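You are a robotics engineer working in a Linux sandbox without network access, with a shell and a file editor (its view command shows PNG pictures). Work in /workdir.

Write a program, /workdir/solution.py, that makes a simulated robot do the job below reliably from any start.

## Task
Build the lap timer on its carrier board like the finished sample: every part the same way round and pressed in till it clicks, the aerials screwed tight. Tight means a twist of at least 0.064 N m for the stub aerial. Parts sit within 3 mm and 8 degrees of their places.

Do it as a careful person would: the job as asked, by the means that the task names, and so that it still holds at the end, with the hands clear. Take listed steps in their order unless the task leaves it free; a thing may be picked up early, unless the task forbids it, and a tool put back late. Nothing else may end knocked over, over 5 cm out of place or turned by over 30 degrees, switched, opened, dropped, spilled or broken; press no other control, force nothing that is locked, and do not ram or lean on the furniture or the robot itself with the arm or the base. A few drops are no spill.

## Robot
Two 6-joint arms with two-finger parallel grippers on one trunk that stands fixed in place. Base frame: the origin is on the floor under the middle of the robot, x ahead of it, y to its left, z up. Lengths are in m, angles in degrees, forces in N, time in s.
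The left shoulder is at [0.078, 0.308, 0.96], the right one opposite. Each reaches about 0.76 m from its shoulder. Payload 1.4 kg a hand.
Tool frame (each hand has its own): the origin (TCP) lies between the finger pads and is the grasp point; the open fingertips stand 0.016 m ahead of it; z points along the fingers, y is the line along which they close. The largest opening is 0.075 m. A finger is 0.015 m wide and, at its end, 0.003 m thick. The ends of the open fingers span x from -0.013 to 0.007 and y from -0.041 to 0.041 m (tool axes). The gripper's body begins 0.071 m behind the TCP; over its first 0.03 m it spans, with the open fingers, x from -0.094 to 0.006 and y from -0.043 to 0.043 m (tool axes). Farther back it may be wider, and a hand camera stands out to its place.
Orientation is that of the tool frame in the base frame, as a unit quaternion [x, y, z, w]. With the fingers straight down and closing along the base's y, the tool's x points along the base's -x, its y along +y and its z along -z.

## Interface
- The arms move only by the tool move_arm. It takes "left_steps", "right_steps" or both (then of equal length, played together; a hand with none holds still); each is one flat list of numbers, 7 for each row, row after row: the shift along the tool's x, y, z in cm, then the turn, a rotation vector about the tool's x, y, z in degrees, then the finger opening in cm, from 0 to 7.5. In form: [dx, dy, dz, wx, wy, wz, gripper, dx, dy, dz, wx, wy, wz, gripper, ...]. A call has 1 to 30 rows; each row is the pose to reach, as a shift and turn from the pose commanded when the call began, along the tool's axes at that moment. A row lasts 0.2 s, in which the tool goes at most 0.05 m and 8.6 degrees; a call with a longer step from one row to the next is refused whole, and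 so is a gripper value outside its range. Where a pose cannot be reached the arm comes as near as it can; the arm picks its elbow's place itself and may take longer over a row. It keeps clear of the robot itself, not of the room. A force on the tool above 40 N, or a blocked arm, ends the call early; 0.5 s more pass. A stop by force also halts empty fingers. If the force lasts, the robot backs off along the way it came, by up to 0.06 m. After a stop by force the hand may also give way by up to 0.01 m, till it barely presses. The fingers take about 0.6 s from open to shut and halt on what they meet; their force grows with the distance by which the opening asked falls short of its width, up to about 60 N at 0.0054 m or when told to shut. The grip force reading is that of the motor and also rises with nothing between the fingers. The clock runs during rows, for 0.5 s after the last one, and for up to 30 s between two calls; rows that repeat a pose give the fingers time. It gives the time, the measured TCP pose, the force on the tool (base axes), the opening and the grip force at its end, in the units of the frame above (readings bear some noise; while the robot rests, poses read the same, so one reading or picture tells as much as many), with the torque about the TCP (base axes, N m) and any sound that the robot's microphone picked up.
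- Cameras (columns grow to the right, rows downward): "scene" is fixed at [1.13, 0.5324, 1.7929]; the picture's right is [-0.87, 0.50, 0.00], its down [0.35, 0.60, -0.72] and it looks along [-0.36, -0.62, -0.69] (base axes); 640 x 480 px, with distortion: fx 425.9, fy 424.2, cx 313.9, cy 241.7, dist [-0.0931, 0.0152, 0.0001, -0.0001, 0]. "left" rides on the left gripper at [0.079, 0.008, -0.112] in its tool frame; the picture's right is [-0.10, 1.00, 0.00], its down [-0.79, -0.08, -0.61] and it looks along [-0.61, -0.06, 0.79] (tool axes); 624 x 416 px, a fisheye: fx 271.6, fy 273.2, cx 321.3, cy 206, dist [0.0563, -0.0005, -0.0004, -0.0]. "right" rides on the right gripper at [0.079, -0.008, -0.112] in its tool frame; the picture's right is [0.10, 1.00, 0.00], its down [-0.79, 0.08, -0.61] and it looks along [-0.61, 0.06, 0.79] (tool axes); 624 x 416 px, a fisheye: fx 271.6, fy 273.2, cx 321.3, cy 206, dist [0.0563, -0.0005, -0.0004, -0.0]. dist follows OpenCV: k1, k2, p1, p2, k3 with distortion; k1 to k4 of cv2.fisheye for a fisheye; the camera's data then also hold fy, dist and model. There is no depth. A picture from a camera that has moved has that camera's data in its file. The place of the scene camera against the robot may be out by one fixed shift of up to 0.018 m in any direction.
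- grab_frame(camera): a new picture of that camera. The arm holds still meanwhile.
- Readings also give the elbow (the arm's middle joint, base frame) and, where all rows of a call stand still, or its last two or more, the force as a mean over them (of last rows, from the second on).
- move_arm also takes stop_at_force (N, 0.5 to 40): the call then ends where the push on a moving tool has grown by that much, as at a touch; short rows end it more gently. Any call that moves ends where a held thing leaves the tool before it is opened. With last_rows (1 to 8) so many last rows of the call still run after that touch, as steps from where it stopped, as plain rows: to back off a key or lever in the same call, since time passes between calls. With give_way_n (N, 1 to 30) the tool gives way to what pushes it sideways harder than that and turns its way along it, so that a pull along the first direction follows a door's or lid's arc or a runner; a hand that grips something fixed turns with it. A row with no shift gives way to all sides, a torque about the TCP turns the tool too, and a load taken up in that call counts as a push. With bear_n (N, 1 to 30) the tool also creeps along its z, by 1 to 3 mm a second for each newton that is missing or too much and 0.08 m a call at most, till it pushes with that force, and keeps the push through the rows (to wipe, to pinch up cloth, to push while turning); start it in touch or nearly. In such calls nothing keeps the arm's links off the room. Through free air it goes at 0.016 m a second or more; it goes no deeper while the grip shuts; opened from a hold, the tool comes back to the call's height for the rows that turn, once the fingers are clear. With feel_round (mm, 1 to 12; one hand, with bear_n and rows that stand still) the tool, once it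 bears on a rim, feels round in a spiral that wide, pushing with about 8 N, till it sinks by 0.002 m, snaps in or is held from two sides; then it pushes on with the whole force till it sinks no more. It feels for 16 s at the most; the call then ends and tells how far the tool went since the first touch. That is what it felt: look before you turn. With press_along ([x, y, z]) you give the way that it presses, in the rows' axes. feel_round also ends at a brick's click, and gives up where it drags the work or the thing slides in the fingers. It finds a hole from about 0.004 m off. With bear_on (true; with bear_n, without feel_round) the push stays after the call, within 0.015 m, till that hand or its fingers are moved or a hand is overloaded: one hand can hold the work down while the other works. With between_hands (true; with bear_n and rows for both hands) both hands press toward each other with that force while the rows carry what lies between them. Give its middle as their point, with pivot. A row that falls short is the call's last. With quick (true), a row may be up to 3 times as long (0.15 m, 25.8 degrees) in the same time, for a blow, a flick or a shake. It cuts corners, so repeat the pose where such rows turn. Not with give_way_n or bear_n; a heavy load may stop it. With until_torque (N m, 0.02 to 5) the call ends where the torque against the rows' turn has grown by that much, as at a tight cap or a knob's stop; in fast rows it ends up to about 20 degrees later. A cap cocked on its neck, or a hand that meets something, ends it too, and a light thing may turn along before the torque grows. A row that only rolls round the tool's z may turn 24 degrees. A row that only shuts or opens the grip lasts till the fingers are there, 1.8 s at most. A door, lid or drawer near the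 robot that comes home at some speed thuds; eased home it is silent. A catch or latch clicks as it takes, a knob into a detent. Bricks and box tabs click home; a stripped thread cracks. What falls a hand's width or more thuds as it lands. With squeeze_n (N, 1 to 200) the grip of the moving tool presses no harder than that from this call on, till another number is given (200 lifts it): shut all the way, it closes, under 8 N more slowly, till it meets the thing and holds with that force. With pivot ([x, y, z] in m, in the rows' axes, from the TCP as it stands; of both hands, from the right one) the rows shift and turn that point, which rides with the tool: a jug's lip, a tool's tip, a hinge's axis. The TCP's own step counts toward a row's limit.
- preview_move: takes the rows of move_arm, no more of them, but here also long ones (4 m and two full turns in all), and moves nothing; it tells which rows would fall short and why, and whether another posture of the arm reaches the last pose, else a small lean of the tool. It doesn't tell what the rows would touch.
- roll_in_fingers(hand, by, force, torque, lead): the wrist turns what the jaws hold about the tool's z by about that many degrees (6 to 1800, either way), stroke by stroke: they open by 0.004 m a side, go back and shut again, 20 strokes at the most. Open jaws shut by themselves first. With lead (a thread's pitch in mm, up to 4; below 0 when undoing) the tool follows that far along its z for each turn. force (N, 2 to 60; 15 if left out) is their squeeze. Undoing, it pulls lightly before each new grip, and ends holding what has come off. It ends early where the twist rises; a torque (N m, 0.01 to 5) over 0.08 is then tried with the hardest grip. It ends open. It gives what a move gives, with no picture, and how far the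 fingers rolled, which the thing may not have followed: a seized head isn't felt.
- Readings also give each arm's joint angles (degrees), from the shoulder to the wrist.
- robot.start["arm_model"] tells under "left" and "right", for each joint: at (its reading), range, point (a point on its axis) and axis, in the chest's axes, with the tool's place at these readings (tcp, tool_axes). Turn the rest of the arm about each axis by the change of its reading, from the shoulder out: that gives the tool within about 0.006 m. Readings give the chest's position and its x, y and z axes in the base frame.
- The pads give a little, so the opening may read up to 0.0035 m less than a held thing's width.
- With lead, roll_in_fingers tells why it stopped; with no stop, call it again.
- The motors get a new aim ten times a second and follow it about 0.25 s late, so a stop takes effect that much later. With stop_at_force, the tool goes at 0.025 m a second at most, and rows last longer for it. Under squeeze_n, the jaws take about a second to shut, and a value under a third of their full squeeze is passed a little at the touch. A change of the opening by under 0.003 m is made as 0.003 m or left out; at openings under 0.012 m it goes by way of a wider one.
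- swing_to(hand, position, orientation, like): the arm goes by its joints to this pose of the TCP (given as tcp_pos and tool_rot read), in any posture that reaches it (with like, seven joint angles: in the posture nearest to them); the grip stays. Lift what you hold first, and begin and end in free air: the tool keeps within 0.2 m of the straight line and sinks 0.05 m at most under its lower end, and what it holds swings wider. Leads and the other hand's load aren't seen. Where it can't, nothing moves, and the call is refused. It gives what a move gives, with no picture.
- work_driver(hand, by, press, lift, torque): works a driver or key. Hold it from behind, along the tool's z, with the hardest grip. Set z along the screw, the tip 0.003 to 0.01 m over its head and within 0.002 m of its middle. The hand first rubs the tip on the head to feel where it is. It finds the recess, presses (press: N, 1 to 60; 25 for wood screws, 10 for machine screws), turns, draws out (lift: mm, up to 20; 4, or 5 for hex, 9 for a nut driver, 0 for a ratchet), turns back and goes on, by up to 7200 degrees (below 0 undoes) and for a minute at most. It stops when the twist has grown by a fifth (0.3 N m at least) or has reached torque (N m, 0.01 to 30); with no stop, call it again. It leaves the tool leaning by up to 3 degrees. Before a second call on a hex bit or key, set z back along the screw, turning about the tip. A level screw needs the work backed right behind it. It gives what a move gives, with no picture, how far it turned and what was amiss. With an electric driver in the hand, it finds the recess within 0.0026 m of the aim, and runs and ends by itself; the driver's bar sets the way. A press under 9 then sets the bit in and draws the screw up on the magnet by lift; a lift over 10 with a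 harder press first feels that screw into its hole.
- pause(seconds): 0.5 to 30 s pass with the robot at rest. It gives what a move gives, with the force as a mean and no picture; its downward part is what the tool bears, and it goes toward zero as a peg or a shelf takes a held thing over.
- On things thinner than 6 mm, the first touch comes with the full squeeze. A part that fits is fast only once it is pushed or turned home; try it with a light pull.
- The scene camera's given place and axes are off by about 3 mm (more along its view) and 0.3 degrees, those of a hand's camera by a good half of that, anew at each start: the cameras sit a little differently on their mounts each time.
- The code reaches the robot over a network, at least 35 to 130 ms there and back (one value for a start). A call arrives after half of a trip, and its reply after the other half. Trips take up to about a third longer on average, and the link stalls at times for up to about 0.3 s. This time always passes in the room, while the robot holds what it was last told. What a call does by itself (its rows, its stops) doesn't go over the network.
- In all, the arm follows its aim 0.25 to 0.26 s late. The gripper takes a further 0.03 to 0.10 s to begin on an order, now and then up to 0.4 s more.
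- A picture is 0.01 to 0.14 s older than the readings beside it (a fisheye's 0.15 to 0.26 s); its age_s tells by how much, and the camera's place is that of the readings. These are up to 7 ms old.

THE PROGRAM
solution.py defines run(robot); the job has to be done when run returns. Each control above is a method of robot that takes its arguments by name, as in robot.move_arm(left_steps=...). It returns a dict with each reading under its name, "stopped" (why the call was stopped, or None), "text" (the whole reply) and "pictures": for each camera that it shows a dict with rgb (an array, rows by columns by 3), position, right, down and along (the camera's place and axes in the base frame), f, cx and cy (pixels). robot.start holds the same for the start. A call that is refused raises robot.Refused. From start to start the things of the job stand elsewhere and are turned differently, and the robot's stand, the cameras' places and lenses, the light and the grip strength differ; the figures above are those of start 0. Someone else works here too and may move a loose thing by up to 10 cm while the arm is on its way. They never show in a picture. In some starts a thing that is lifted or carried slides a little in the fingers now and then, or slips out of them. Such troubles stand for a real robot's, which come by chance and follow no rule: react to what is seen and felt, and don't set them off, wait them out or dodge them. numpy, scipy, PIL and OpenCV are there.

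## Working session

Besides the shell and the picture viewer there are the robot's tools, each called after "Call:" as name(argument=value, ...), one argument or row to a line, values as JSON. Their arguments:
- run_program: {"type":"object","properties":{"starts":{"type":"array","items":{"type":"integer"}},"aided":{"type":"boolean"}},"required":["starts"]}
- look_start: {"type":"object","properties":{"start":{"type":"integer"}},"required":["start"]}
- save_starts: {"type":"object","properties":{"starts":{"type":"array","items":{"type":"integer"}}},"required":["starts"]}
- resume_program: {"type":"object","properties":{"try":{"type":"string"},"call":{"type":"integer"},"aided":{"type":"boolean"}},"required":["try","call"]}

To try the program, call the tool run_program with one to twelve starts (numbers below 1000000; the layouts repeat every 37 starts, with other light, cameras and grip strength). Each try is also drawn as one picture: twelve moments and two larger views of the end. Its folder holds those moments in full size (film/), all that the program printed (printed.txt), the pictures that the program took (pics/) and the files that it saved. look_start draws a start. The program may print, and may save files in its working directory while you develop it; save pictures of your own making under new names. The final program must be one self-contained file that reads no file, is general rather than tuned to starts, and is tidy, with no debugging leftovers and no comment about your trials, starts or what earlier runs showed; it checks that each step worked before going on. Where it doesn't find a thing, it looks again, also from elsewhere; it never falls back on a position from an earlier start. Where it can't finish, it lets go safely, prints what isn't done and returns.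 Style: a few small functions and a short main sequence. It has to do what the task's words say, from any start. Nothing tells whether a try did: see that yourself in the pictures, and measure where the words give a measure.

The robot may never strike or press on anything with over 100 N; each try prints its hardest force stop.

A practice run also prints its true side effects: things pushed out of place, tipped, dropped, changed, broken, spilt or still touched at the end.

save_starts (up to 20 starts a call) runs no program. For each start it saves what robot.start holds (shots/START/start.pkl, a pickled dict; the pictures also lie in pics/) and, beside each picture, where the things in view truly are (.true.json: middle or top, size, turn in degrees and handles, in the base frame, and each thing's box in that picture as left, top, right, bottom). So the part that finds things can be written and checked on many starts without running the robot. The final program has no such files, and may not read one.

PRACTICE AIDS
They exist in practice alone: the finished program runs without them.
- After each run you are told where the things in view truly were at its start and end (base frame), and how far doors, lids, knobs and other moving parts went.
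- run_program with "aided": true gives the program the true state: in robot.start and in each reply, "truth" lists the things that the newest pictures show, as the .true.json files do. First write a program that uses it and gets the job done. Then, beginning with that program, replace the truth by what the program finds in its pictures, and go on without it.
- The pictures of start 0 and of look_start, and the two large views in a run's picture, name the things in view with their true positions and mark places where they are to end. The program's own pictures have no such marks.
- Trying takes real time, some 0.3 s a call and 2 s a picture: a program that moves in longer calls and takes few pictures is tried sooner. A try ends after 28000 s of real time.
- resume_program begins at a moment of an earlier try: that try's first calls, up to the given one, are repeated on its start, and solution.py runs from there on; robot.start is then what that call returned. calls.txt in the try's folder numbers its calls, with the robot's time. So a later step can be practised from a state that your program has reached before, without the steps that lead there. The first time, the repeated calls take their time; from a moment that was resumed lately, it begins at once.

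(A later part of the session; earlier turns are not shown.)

```bash
cd /workdir; cat src/f_plan.py; cat src/g_bench.py
```

```text
# ---------------------------------------------------------------- planning how to take and put a part

PLAY = 9       # how much wider than a part the jaws open
REGRASP = 7    # the cost of setting a part down and taking it anew
BLOCKED = 30   # the cost of having to clear another part away


@dataclass
class Grasp:
    """The hand's pose in a part's frame, the part's width between the jaws and what speaks against it; or arrays."""
    pose: np.ndarray
    width: np.ndarray
    cost: np.ndarray


@cache
def grasps(kind):
    ways = []
    for depth, cost in ((1.2, 12), (2.5, 2), (4, 1.25), (6.5, .8)):
        pads = at(z=depth - FINGER[0, 0])
        for spin in range(0, 360 // kind.symmetry, 15 if kind.round else 90):
            ways += [(turn('z', spin) @ pointing((0, 0, hold), 0, angle) @ pads, kind.size[1 - spin // 90 % 2], cost)
                     for hold in kind.holds for angle in range(-180, 180, 5)]
        if kind in (CELL, AERIAL):
            ways += [(at(z=kind.size[2] / 2) @ turn('x', way) @ pads, kind.size[2], cost + 3) for way in (90, -90)]
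    poses, widths, costs = map(np.array, zip(*ways))
    if kind is BUZZER:  # its square plug shows only from the side
        costs = costs + 8 * (poses[:, 2, 0] + .3).clip(0)
    return Grasp(poses, widths, costs)


def hand_points(hands, width):
    """Points on hands that open and shut round this width, lowered by a margin that grows toward the wrist."""
    shut = hull_points(width)
    points = np.r_[hull_points(width + PLAY), shut[shut[:, 2] > 0]].astype(F32)
    placed = points @ np.swapaxes(hands[:, :3, :3], 1, 2).astype(F32) + origin(hands)[:, None].astype(F32)
    placed[..., 2] -= np.interp(-points[:, 2], [-13, 40, 95], [.3, 2, 5])
    return placed


class Terrain:
    """What is in a hand's way: fixed things forbid a pose, loose ones and a narrow miss make it dearer."""

    def __init__(self, fixed, loose):
        self.heights = height_map([solid for part in loose for solid in part.solids], fixed)
        self.layers = np.dstack([grow(fixed, 2)] + [grow(self.heights, margin) for margin in (2, 4, 7, 11)])

    def cost(self, hands, width):
        points = hand_points(hands, width)
        depths = (height_at(self.layers, points) - points[..., 2:]).max(1)
        return np.where(depths[:, 0] > 3, np.inf, (depths / 1.5).clip(0, [2, 1, 1, 1, 1]) @ [10, BLOCKED, 4, 1.5, .5])

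    def free_spots(self, radius, reserved):
        """The roomiest level spot near the front in each stretch of the bench."""
        heights = self.heights
        uneven = (grow(heights, 1) + grow(-heights, 1) > .5) | (heights < BENCH - 1) | (heights > 3) | reserved
        room = cv2.distanceTransform(np.uint8(~uneven), cv2.DIST_L2, 5) - radius
        x, y = np.indices(MAP_SIZE) + MAP_START[:, None, None]
        merit = np.where((room > 4) & (x < 30) & ((x < -75) | (abs(y) > 115)), room.clip(0, 22) - x / 8, -np.inf)
        spots = []
        for middle in range(-420, 300, 85):
            stretch = np.s_[:, middle - 35 - MAP_START[1]:middle + 35 - MAP_START[1]]
            best = np.unravel_index(merit[stretch].argmax(), merit[stretch].shape)
            if merit[stretch][best] > -np.inf:
                spots.append([array[stretch][best] for array in (x, y, heights)])
        return spots


class Planner:
    """Finds the cheapest way for a part to its seat, by way of free spots on the bench if need be.

    Without a seat the way ends on any free spot.
    """

    def __init__(self, bench, kind, seat, without, reserved=False):
        self.bench, self.kind, self.seat, self.reserved = bench, kind, seat, reserved
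        self.arms, self.grasps = bench.rig.arms, grasps(kind)
        self.twins = turn('z', np.arange(kind.symmetry) * 360 / kind.symmetry)
        fixed, loose = bench.ground, [part for part in bench.loose if part not in without]
        self.terrain = Terrain(fixed, loose)
        self.direct = np.full((len(self.arms), len(self.grasps.cost)), np.inf)
        if seat is not None:
            seated = moved(seat, kind.solids)
            own_bay = grow(height_map(seated), 6) > -100
            self.at_seat = Terrain(np.where(own_bay, F32(corners(seated)[:, 2].min() + kind.floor), fixed), loose)
            self.direct = np.array([self.seating(arm, self.grasps).min(0) for arm in self.arms])

    def costs(self, arm, poses, grasp, terrain, lean=.65):
        """What holding the part costs, by its pose, by its turns that look alike and by the grasp."""
        twins = poses[:, None] @ self.twins
        upward = np.einsum('pti,gij->jptg', twins[..., 2, :3].astype(F32), grasp.pose[:, :3, :3].astype(F32))
        place = np.array(np.nonzero((abs(upward[1]) < lean) & (upward[2] < -.1) & (upward[0] < .7)))
        hands = twins[place[0], place[1]] @ grasp.pose[place[2]]
        slack = arm.slack(hands)
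        place, hands, slack = place[:, slack > 1], hands[slack > 1], slack[slack > 1]
        pitched, leant = hands[:, 2, 0] ** 2, hands[:, 2, 1] ** 2
        cost = 3 * pitched + 20 * (pitched - .6).clip(0) + 12 * leant + 4 * (1 - slack / 14).clip(0) ** 2
        for width in np.unique(grasp.width):
            these = np.flatnonzero(grasp.width[place[2]] == width)
            for chunk in np.array_split(these, len(these) // 3000 + 1):
                cost[chunk] += terrain.cost(hands[chunk], width)
        for failed in self.bench.failures:
            cost += 5 * np.exp(-(((hands - failed)[:, :3] / [.6, .6, .6, 25]) ** 2).sum((1, 2)))
        table = np.full(upward.shape[1:], np.inf, F32)
        table[tuple(place)] = cost
        return table

    def seating(self, arm, grasp):
        by_the_ends = abs(grasp.pose[:, 2, 1]) > .5
        costs = self.costs(arm, self.seat[None], grasp, self.at_seat)[0] + np.where(by_the_ends, np.inf, 0)
        if self.kind is AERIAL:  # the hand needs room to turn it clockwise
            worst = np.maximum.accumulate([np.roll(costs, turns, 0) for turns in range(9)])
            costs = worst[2] + 1.5 * (worst[3:] > costs + 6).sum(0)
        return costs

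    @cached_property
    def stages(self):
        """The poses in which the part may be set down, what the way on from each costs, and that for each grasp."""
        kind, poses, risks = self.kind, [], []
        for spot in self.terrain.free_spots(max(kind.size) / 2 + 4, self.reserved):
            for rest in rests(kind):
                if rest[2, 2] > -.5 and not (kind is CELL and rest[2, 2] > .5):
                    yaws = range(0, 360 // (kind.symmetry if rest[2, 2] > .5 else 1), 30)
                    poses += [at(*spot) @ turn('z', yaw) @ rest for yaw in yaws]
                    risks += [0 if np.allclose(rest, rests(kind)[0]) or kind is FUSE else 5] * len(yaws)
        poses = np.array(poses).reshape(-1, 4, 4)
        holding = np.array([self.costs(arm, poses, self.grasps, self.terrain, .1).min(1) for arm in self.arms])
        onward, by_grasp = np.add(risks, REGRASP), self.direct
        for _ in range(3):
            if self.seat is not None:
                best = np.minimum(self.direct, by_grasp) + self.grasps.cost
                onward = np.add(risks, REGRASP) + (holding + best[:, None]).min((0, 2))
            by_grasp = (holding + onward[:, None]).min(1, initial=np.inf)
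        return poses, onward, by_grasp

    def first_step(self, part):
        """The arm that takes the part, its grasp with the cost of the whole way, and whether it is to be fitted so."""
        taking = np.array([self.costs(arm, part.pose[None], self.grasps, self.terrain)[0] for arm in self.arms])
        sure_of_tilt = self.kind.round or self.bench.lies_level(part)
        totals, fits = taking + self.grasps.cost + np.where(sure_of_tilt, self.direct[:, None], np.inf), True
        if totals.min() >= self.direct.min() + REGRASP + 4:
            staged = taking + self.grasps.cost + self.stages[2][:, None]
            totals, fits = (staged, False) if staged.min() < totals.min() else (totals, True)
        arm, twin, index = np.unravel_index(totals.argmin(), totals.shape)
        return self.arms[arm], Grasp(self.twins[twin] @ self.grasps.pose[index], self.grasps.width[index], totals.min()), fits

    def best_seat(self, arm, pose, width):
        """The turn on its seat that suits a part in this grasp best, or None if the grasp is of no use there."""
        costs = self.seating(arm, Grasp(pose[None], np.array([width]), 0))[:, 0]
        return self.twins[costs.argmin()] if costs.min() < self.direct.min() + 25 else None

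    def best_stage(self, arm, pose, width):
        """Where a part is best set down from a grasp, or None."""
        poses, onward, _ = self.stages
        costs = self.costs(arm, poses, Grasp(pose[None], np.array([width]), 0), self.terrain, .25)[..., 0]
        costs = costs + np.minimum(onward, 200)[:, None]
        if costs.min(initial=np.inf) < np.inf:
            stage, twin = np.unravel_index(costs.argmin(), costs.shape)
            return poses[stage] @ self.twins[twin]
# ---------------------------------------------------------------- keeping track of the bench

RIGHT_STATIONS = ((-10, -170), (-90, -90), (-90, -230), (-90, -370), (-70, -510))
LEFT_STATIONS = ((-110, 30), (-90, 160), (-80, 280), (10, 230))
ALL_STATIONS = [(x, y) for x in (-110, 10) for y in range(-545, 380, 115)]
ANGLES = (((0, 20, -20), -10), ((40, 25), 10), ((-40, -25), 10), ((0, 20, -20), 30))  # yaws and least pitch of a look


class Bench:
    """What the robot knows of the loose parts, the fitted ones and all that stands about."""

    def __init__(self, rig):
        self.rig, self.loose, self.fitted = rig, [], []
        self.mat, self.tray, self.carrier = MAT, TRAY, np.eye(4)  # fitted parts' poses are given on the carrier
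        self.failures = []  # hand poses with which a step went wrong
        self.missed = []  # parts that were not where they seemed to be
        self.furniture = self.ground = height_map([TABLE, LEDGE, *FIXTURES])

    def board(self):
        return CARRIER + [solid for part in self.fitted for solid in part.solids]

    def update(self):
        """Renews the heights of what is fixed and of the room that a travelling hand must keep."""
        self.ground = height_map(self.mat + self.tray + moved(self.carrier, self.board()), self.furniture)
        heights = height_map([solid for part in self.loose for solid in part.solids], self.ground)
        self.rig.skyline = cv2.dilate(heights.clip(22), np.ones((51, 51))) + 20

    def seats_left(self, kind):
        return len(kind.seats) - sum(part.kind is kind for part in self.fitted)

    def loose_of(self, kind):
        return [part for part in self.loose if part.kind is kind]

    def lies_level(self, part):
        return support(self.ground, part)[1] < .5 and (part.kind.symmetry > 1 or part.pose[2, 2] > .5)

    def look(self, arm, held=()):
        """A picture, placed by the carrier where that is near. Follows the carrier if it has slid."""
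        view = arm.look()
        read, others = view.camera, [(part.kind.solids, inv(self.carrier) @ part.pose) for part in held]
        distance = norm((origin(view.tool) - origin(self.carrier))[:2] / [1.3, 1])
        for reaches in ((16,), (45, 12))[:int(distance < 180) + int(distance < 110)]:
            view.camera = inv(self.carrier) @ read
            view.information = register(view, self.board(), others, reaches)
            if view.information is not None:
                x, y, _, _, _, yaw = gap(np.eye(4), read @ inv(view.camera))
                slid = gap(self.carrier, at(x, y) @ turn('z', yaw))
                if distance < 110 and norm(slid * [1, 1, 0, 0, 0, 2]) > 8:
                    self.carrier = at(x, y) @ turn('z', yaw)
                view.camera = self.carrier @ view.camera
                return view
        view.camera = read
        return view

    def look_at(self, arm, point, distance, angle=0):
        self.rig.use(arm)
        arm.opening = 75
        arm.travel(arm.viewpoint(point, distance, *ANGLES[angle % len(ANGLES)]))
        return self.look(arm)

    def scan(self, view, centre, radius):
        """Renews the loose parts round a point from a picture. Gives those that it shows."""
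        self.update()
        found = Scan(self, view).parts([kind for kind in KINDS if self.seats_left(kind)], centre, radius)
        for known, doubted in ((self.fitted, 2), (self.missed, .5 * (radius > 60))):
            found = [new for new in found if new.quality > doubted
                     or all(part.kind is not new.kind or norm(part.middle - new.middle) > 20 for part in known)]
        found = [part for part in found if view.shows(part.solids)]
        self.loose = found + [old for old in self.loose if all(norm(old.middle - new.middle) > 13 for new in found)
                              and not (norm((old.middle - centre)[:2]) < radius - 12 and view.shows(old.solids))]
        self.update()
        return found

    def survey(self, arm):
        """Looks over the arm's half of the bench."""
        points = [np.array([x, y, 0.]) for x, y in (LEFT_STATIONS if arm.side > 0 else RIGHT_STATIONS)]
        views = [self.look_at(arm, point, 250) for point in points]
        for view in views:
            if view.information is None:
                view.information = register(view, SAMPLE, doubt=10)
            if view.information is not None:
                self.rig.learn(arm, view, view.information)
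        if arm.side > 0:
            self.tray = shifted_as_seen(views[1:], TRAY)
        else:
            self.mat = shifted_as_seen(views[1:], MAT)
        for view, point in zip(views, points):
            self.scan(view, point, 125)

    def search(self, kind, angle):
        """Looks all over the bench till a part of this kind turns up; first where one is likeliest."""
        lost = [part.middle[:2] for part in self.missed if part.kind is kind] or [np.array([-100, 250])]
        surplus = [part for part in self.loose if len(self.loose_of(part.kind)) > self.seats_left(part.kind)]
        looks = [(*part.middle[:2], 170, 60) for part in sorted(surplus, key=lambda part: part.quality)]
        looks += [(*point, 240, 125) for point in sorted(ALL_STATIONS, key=lambda point: norm(point - lost[-1]))]
        for x, y, distance, radius in looks:
            point = np.array([x, y, 0.])
            self.scan(self.look_at(self.rig.arm_near(point), point, distance, angle), point, radius)
            if self.loose_of(kind):
                return
        raise Missing('no loose %s was found' % kind.name)

    def spot(self, part, arm, angle):
        """The part as a close look shows it now. If it has gone, a wider look follows."""
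        centre, angle = part.middle, 3 - angle if part.kind is BUZZER else angle
        found = [new for new in self.scan(self.look_at(arm, centre, 170, angle), centre, 60) if new.kind is part.kind]
        if found:
            return min(found, key=lambda new: norm(new.middle - centre))
        self.loose = [other for other in self.loose if other is not part]
        self.scan(self.look_at(arm, centre, 250, angle + 1), centre, 125)
        self.missed.append(part)
        raise Trouble('the %s is not where it was' % part.kind.name)

    def locate(self, view, part, guess, prior, reach):
        """Fits a part to a picture near its last pose. Gives how well it matches, and the pose."""
        near = [(other.kind.solids, other.pose) for other in self.loose
                if other is not part and 13 < norm(other.middle - part.middle) < 70]
        things = [(self.board(), self.carrier), *near]
        scenery = things + [([TABLE, LEDGE, BIN, *self.mat, *self.tray], np.eye(4))]
        start = likeness(view, part.kind.solids, part.pose, scenery, reach)[1]
        pose = align(view, part.kind.solids, start, guess, prior, things)[0]
        spins = np.arange(-45, 45, 5) if part.kind is BUZZER else np.zeros(1)  # only its small plug shows its turn
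        matches = [likeness(view, part.kind.solids, pose @ turn('z', spin), scenery)[0] for spin in spins]
        best = np.argmax(matches - np.abs(spins) * 1e-4)
        return matches[best], pose @ turn('z', spins[best])

    def refine(self, view, part, reach):
        """Fits a loose part to a picture, as far as the ground leaves it free. Gives how well it matches."""
        height = .7 + support(self.ground, part)[1] * .4
        tilt, axes = .7 if self.lies_level(part) else 5, inv(part.pose) @ at(*part.middle)
        match, part.pose = self.locate(view, part, part.pose, spread(4, 4, height, tilt, tilt, 10, pose=axes), reach)
        return match
```

```bash
cd /workdir; cat src/h_job.py
```

```text
# ---------------------------------------------------------------- taking parts and fitting them

SQUEEZE = 60
TOUCH, BEAR, DRAG = 2.5, 6, 4.2  # N: to rest a part on its socket, to keep it down, to slide it
SHORT = 2.5  # how far short of its socket a part is set down before it is slid there
DITHER = (0, 1, -1, 0)  # try by try: what the camera judges least well is varied
THREAD, TIGHT = 1460, .09  # the turn that runs an aerial down to its stop, and the twist in N m that proves it tight


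class Hold:
    """A part on its way in a hand."""

    def __init__(self, bench, arm, part, grasp):
        self.bench, self.arm, self.part, self.grasp = bench, arm, part, grasp
        self.kind, self.planned, self.home = part.kind, grasp.pose, part.pose
        self.drift = np.eye(4)  # from the pictures' frame to that of the arm's readings

    def reach(self):
        """Brings the open fingers round the part, by a last look from just over it."""
        arm, part, grasp = self.arm, self.part, self.grasp
        self.bench.rig.use(arm)
        arm.opening = grasp.width + PLAY
        arm.hover(at(z=26) @ part.pose @ grasp.pose)
        view = self.bench.look(arm)
        if self.bench.refine(view, part, 10) < .4:
            raise Trouble('the %s does not lie as it did' % self.kind.name)
        grasp.pose = turn('z', -gap(self.home, part.pose)[5] * self.kind.round) @ grasp.pose
        hand = arm.pose @ inv(view.tool) @ part.pose @ grasp.pose
        miss = arm.lower(hand, 26)
        if 2 < np.abs(miss).max() < 5:
            miss = arm.lower(hand, 26)
        if np.abs(miss).max() > 5:
            raise Trouble('the hand did not get down to the %s' % self.kind.name)
        grasp.pose = grasp.pose @ at(*-(miss @ hand[:3, :3]) * [1, 0, 1])

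    def take(self):
        self.reach()
        self.arm.grip(0, squeeze_n=SQUEEZE)
        self.check_grip()
        if not self.comes_free():
            raise Trouble('the %s does not come up' % self.kind.name)
        self.bench.loose.remove(self.part)
        self.arm.load, self.arm.heard = put(inv(self.grasp.pose), corners(self.kind.solids)), ''
        self.arm.lift(22)
        self.sight(depth_trust=.5)

    def check_grip(self):
        if not -3.6 < self.arm.width - self.grasp.width < 1.5:
            raise Trouble('the hand does not hold the %s squarely' % self.kind.name)

    def comes_free(self):
        """Eases off and pulls lightly. Tells whether the hand rose."""
        self.arm.play(self.arm.joints, 10, rest=0)
        start = self.arm.pose
        self.arm.go(at(z=13) @ start, stride=6, rest=0)
        return self.arm.pose[2, 3] - start[2, 3] > 4

    def find(self, view):
        """Fits the part in the fingers to a picture; more freely if it seems to have slid."""
        expected, pads = view.tool @ inv(self.grasp.pose), self.grasp.pose @ at(z=12)
        self.part.pose = expected
        match, seen = self.bench.locate(view, self.part, expected, spread(2, .7, 2, 1, 3, 1, pose=pads), 6)
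        for tilt in (0, 12, -12) if match < .6 else ():
            self.part.pose = guess = expected @ pads @ turn('y', tilt) @ inv(pads)
            other = self.bench.locate(view, self.part, guess, spread(5, .7, 5, 1, 8, 1, pose=pads), 18)
            match, seen = other if other[0] > match + .1 else (match, seen)
        return match, seen

    def sight(self, resting=None, depth_trust=.15):
        """Measures the part in the fingers. Gives how the arm's readings stand against the picture.

        A picture tells little of the part's distance; the height of the pose in which it is resting tells more.
        """
        arm, part = self.arm, self.part
        self.check_grip()
        part.pose = arm.pose @ inv(self.grasp.pose)
        view = self.bench.look(arm, [part])
        expected, (match, seen) = view.tool @ inv(self.grasp.pose), self.find(view)
        if match < .25:
            raise Trouble('the %s has shifted in the fingers' % self.kind.name)
        spin = gap(expected, seen)[5] * (self.kind is BUZZER)
        axes = facing(view.camera, put(expected, [0, 0, self.kind.size[2] / 2]))
        change = gap(axes, seen @ turn('z', -spin) @ inv(expected) @ axes)
        change *= np.where(abs(change) > 5, 1, [1, 1, depth_trust, .5, .5, .5])
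        change[2:] *= np.clip((match - .3) / .3, 0, 1)
        if resting is not None and view.information is not None:
            too_low = resting[2, 3] - (axes @ step(change) @ inv(axes) @ expected)[2, 3]
            change[2] += too_low * (abs(too_low) < 4) * axes[2, 2] / (axes[2, 2] ** 2 + .06)
        part.pose = axes @ step(change) @ inv(axes) @ expected @ turn('z', spin)
        self.grasp.pose = inv(part.pose) @ view.tool
        return arm.pose @ inv(view.tool)

    def rough_grasp(self):
        """The grasp to plan with: the planned one unless the part lies quite otherwise in the fingers."""
        return self.planned if norm(gap(self.planned, self.grasp.pose) / [4, 4, 4, 8, 8, 8]) < 1 else self.grasp.pose

    def hand(self, pose):
        return self.drift @ pose @ self.grasp.pose

    def let_go(self):
        self.arm.grip(self.arm.opening or min(self.arm.width + PLAY, 75))
        self.arm.load = np.zeros((0, 3))
        self.arm.lift(20, 10)
        self.arm.rise()

    def set_down(self, planner):
        """Lays the part on the best free spot, or else back where it was."""
        pose = planner.best_stage(self.arm, self.rough_grasp(), self.grasp.width)
        if pose is None:
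            self.grasp.pose, pose = self.planned, planner.best_stage(self.arm, self.planned, self.grasp.width)
        self.drift, self.part.pose = np.eye(4), self.home if pose is None else pose
        self.arm.hover(at(z=9) @ self.hand(self.part.pose))
        self.arm.lower(at(z=-5) @ self.hand(self.part.pose), 16, True)
        self.let_go()
        self.bench.loose.append(self.part)

    def abandon(self, planner):
        """Frees the hand after a mishap, and notes where to look for the part."""
        arm, part = self.arm, self.part
        if part not in self.bench.loose:
            for _ in range(3):
                with suppress(Trouble):
                    if arm.width > 3 and self.comes_free():
                        return self.set_down(planner)
            tips = put(arm.pose, [0, 0, 12])
            part.pose = at(*tips[:2], max(height_at(self.bench.ground, tips), BENCH)) @ rests(self.kind)[0]
            self.bench.loose.append(part)
        self.let_go()


class Fitting:
    """A held part's way into its seat. The soft arm is steered by the forces that it is to put on the part's foot."""

    def __init__(self, hold, seat, terrain):
        self.hold, self.arm, self.kind, self.seat, self.terrain = hold, hold.arm, hold.kind, seat, terrain
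        self.hollow, self.twist = min(self.kind.lean) < 0, 0
        points = corners(moved(seat, self.kind.solids))
        foot = points[points[:, 2] < points[:, 2].min() + .2]
        self.centre = (foot.min(0) + foot.max(0)) / 2
        self.foot = (foot - self.centre) * (.3 if self.hollow else 1)
        self.across = facing(seat @ hold.grasp.pose @ self.arm.mount(self.arm.errors), self.centre)[:3, 0]
        self.away = np.cross(UP, self.across)

    def pose(self, shift=0, lean=np.zeros(3), twist=0.0):
        """The part at the socket's mouth, leant along a level vector so that its lowest edge is at the rim."""
        attitude = step(np.r_[0, 0, 0, np.cross(UP, lean)]) @ turn('z', twist + self.twist)
        place = self.centre + shift + UP * (self.kind.rim - put(attitude, self.foot)[:, 2].min())
        return self.hold.bench.carrier @ at(*place) @ attitude @ at(*-self.centre) @ self.seat

    def pushing(self, pose, force):
        return self.arm.pushing(self.hold.hand(pose), put(self.hold.drift @ pose @ inv(self.seat), self.centre), force)

    def hindrance(self, poses):
        """What speaks against the hand's poses with the part in these."""
        hands = np.array(poses) @ self.hold.grasp.pose
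        return self.terrain.cost(hands, self.hold.grasp.width).clip(0, 80) + (6 - self.arm.slack(hands)).clip(0) ** 2

    def ways_in(self):
        """The pairs of level ways along which the part can be slid into its socket, the best first."""
        signs = [np.c_[[a, b]] for a in (1, -1) for b in (1, -1)]
        pairs = [sign * self.away for sign in signs[::3]] if self.hollow else [sign * np.eye(3)[:2] for sign in signs]
        pairs = [ways * np.c_[np.not_equal(self.kind.lean, 0)] for ways in pairs]
        costs = self.hindrance([self.pose(-SHORT * ways.sum(0), self.kind.lean @ ways) for ways in pairs])
        return [pairs[i] for i in np.argsort(costs) if costs[i] < costs.min() + 8]

    def gauge(self, ways):
        """Takes the part's measure over the socket and, resting on the rim, beside it."""
        hold, aside = self.hold, self.across * np.copysign(SHORT, self.across @ ways.sum(0))
        self.arm.hover(at(z=5) @ hold.hand(self.pose(aside, self.kind.lean @ ways)))
        hold.drift = hold.sight()
        if self.hindrance([self.pose(-UP * self.kind.rim)])[0] >= 80:
            raise Trouble('the %s cannot go in as it is held' % self.kind.name)
        if self.kind is not CELL:
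            beside = self.pose(aside, self.kind.lean @ ways)
            self.arm.lower(hold.hand(beside), 8, True)
            self.arm.play(self.pushing(beside, -TOUCH * UP), 4)
            hold.sight(beside)
            self.arm.play(self.arm.joints, 10, rest=0)
            self.arm.go(at(z=6) @ self.arm.pose, stride=6, rest=0)

    def hook(self, ways, aim):
        """Sets the dipped edge into the socket, slides it to one wall and along that to the next, and rights the part."""
        short, lean, along_wall = ways * SHORT / (1 + self.hollow), self.kind.lean @ ways, ways[1] + ways[0] / 3
        moves = [(self.pose(aim - short.sum(0), lean), 0), (self.pose(aim - short[1], lean), ways[0]),
                 (self.pose(aim, lean), along_wall / norm(along_wall))]
        wiggle = 4 if self.kind is BUZZER else 1.5
        moves += [(self.pose(aim, lean * share, twist * wiggle), ways.sum(0) * share / 4)
                  for share, twist in ((.7, 0), (.35, 0), (0, 1), (0, -1), (0, 0))]
        self.arm.lower(self.hold.hand(moves[0][0]), 8, True)
        self.arm.sweep([self.pushing(pose, DRAG * way - BEAR * UP) for pose, way in moves], (6, 6, 6, 3, 2, 2, 3, 2))

    def enter(self, attempt):
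        """Brings the part into the mouth of its socket, each time in another way."""
        pairs, self.twist = self.ways_in(), 6 * DITHER[attempt] * (self.kind is BUZZER)
        self.gauge(pairs[attempt % len(pairs)])
        self.hook(pairs[attempt % len(pairs)], 2 * DITHER[attempt] * self.away)

    def press(self, force, rocking):
        """Presses ever harder, rocking the part by so many degrees, and eases off. Tells whether it has clicked."""
        home, count = -UP * self.kind.rim, 20 if rocking else 9
        leans = turn('z', np.arange(count) * 36)[:, :3, 0] * rocking
        forces = np.linspace(BEAR + 2 * rocking, force, count)
        commands = [self.pushing(self.pose(home, lean), -push * UP) for lean, push in zip(leans, forces)]
        self.arm.sweep([*commands, self.pushing(self.pose(home), 0 * UP)], [2] + [1] * (count - 1) + [6])
        return 'snap' in self.arm.heard or 'click' in self.arm.heard

    def plug(self):
        """Presses the part in. Tells whether it clicked."""
        for attempt in range(len(DITHER)):
            if attempt == 0 or self.hold.comes_free():
                self.enter(attempt)
            if self.press(21, 0) or self.press(28, 3):
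                return True
        if self.hold.comes_free():
            raise Trouble('the %s did not go into its socket' % self.kind.name)
        return False

    def start_thread(self):
        for attempt in range(len(DITHER)):
            self.enter(attempt)
            self.hold.sight()
            if -1 < self.hold.part.pose[2, 3] - self.seat[2, 3] < self.kind.rim - 1.3:
                return
            self.hold.comes_free()
        raise Trouble('the aerial did not go onto its stud')

    def screw(self):
        """Screws the aerial on, stroke by stroke. Tells whether it stood the twist that makes it tight."""
        self.start_thread()
        arm, poses = self.arm, [self.pose(UP * (2 - self.kind.rim), twist=-angle) for angle in range(0, 125, 5)]
        poses = poses[:max(np.argmax(np.r_[self.hindrance(poses), np.inf] > 14), 5)]
        turned = 0
        while turned < THREAD + 900:
            down = turned >= THREAD
            stroke = poses if down else poses[:(THREAD - turned) // 5 + 1]
            commands = [self.pushing(pose, -UP * (1 if turned > 200 else 4)) for pose in stroke]
            options = dict(swing=4, until_torque=TIGHT) if down else {}
            arm.play(commands, rest=0, squeeze_n=40 if down else 22, **options)
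            if down and arm.stopped:
                return True
            turned += 5 * (len(stroke) - 1) * (not arm.stopped) or 5
            arm.play(self.pushing(stroke[-1], 0 * UP), 30, rest=0)
            arm.grip(self.hold.grasp.width + PLAY + 3, rest=0)
            arm.play([arm.solve(self.hold.hand(pose)) for pose in stroke[::-1]], rest=0)
            arm.grip(0, squeeze_n=40 if turned >= THREAD else 22, rest=0)
            self.hold.check_grip()
        return False


# ---------------------------------------------------------------- the job

# Parts at the back come first, while the hand still has room there.
ORDER = [(FUSE, 0), (BUZZER, 0), *[(kind, row) for kind in (AERIAL, RECEIVER) for row in (1, 2, 0, 3)],
         *[(kind, 0) for kind in (POWER, DISPLAY, PROCESSOR, LOGGER, CELL)], (CELL, 1), (KNOB, 0), (START_CAP, 0), (STOP_CAP, 0)]
PATIENCE = 6500  # seconds after which nothing new is begun


def choose(bench, kind, seat):
    """The loose part of this kind that is easiest to bring to the seat, and the arm to look at it with."""
    plans = [(part, *Planner(bench, kind, seat, [part]).first_step(part)) for part in bench.loose_of(kind)]
    part, arm, grasp, _ = min(plans, key=lambda plan: min(plan[2].cost, 200) - 8 * min(plan[0].quality, .6))
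    return part, arm if grasp.cost < np.inf else bench.rig.arm_near(part.middle)


def in_the_way(bench, part, seat, cost):
    """A loose part that has to be cleared away before this one can go to the seat, if any."""
    for other in bench.loose:
        from_part, from_seat = (norm((other.middle - point)[:2]) for point in (part.middle, origin(seat)))
        if other is not part and (from_seat < 25 or cost > BLOCKED and min(from_part, from_seat) < 80):
            if from_seat < 25 or Planner(bench, part.kind, seat, [part, other]).first_step(part)[1].cost < cost - 15:
                return other


def carry(bench, planner, part, seat):
    """Takes a part and fits it or lays it down on its way. Tells whether it is on its seat now."""
    arm, grasp, fits = planner.first_step(part)
    if grasp.cost == np.inf:
        raise Trouble('the %s cannot be gripped as it lies' % part.kind.name)
    hold, hand = Hold(bench, arm, part, grasp), part.pose @ grasp.pose
    try:
        hold.take()
        twin = planner.best_seat(arm, hold.rough_grasp(), grasp.width) if fits else None
        if twin is None:
            hold.set_down(planner)
            return False
        fitting, hand = Fitting(hold, seat @ twin, planner.at_seat), seat @ twin @ grasp.pose
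        fast = fitting.screw() if part.kind is AERIAL else fitting.plug()
    except Exception:
        bench.failures.append(hand)
        hold.abandon(planner)
        raise
    bench.fitted.append(Part(part.kind, seat @ twin, fast))
    bench.update()
    hold.let_go()
    return True


def advance(bench, kind, seat, angle):
    """Makes one move toward filling a seat. Tells whether it is filled now."""
    if not bench.loose_of(kind):
        bench.search(kind, angle)
    part = bench.spot(*choose(bench, kind, bench.carrier @ seat), angle)
    planner = Planner(bench, kind, bench.carrier @ seat, [part])
    arm, grasp, _ = planner.first_step(part)
    other = in_the_way(bench, part, planner.seat, grasp.cost)
    if other:
        part, reserved = bench.spot(other, bench.rig.arm_near(other.middle), angle), grow(height_map(part.solids), 70) > -100
        planner = Planner(bench, part.kind, None, [part], reserved)
    return carry(bench, planner, part, seat)


def install(bench, kind, seat, angle):
    """Fills a seat, looking from another side after each mishap. Tells whether that worked."""
    for _ in range(12):
        if bench.rig.time > PATIENCE:
            break
        try:
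            if advance(bench, kind, seat, angle):
                return True
        except Missing as trouble:
            print(trouble)
            break
        except Exception as trouble:
            print(trouble)
            angle += 1
    return False


def run(robot):
    bench, todo = Bench(Rig(robot)), list(ORDER)
    try:
        for arm in bench.rig.arms:
            bench.rig.calibrate(arm)
            bench.survey(arm)
        for angle in range(3):
            for kind, row in list(todo):
                if (kind is not LOGGER or (PROCESSOR, 0) not in todo) and install(bench, kind, kind.seats[row], angle):
                    todo.remove((kind, row))
        for arm in bench.rig.arms:
            arm.park()
    except Trouble as trouble:
        print(trouble)
    undone = [kind.name + ' not fitted' for kind, _ in todo]
    undone += [part.kind.name + ' not proved fast' for part in bench.fitted if not part.quality]
    print('Not done: ' + ', '.join(undone) if undone else 'The lap timer is built.')
```

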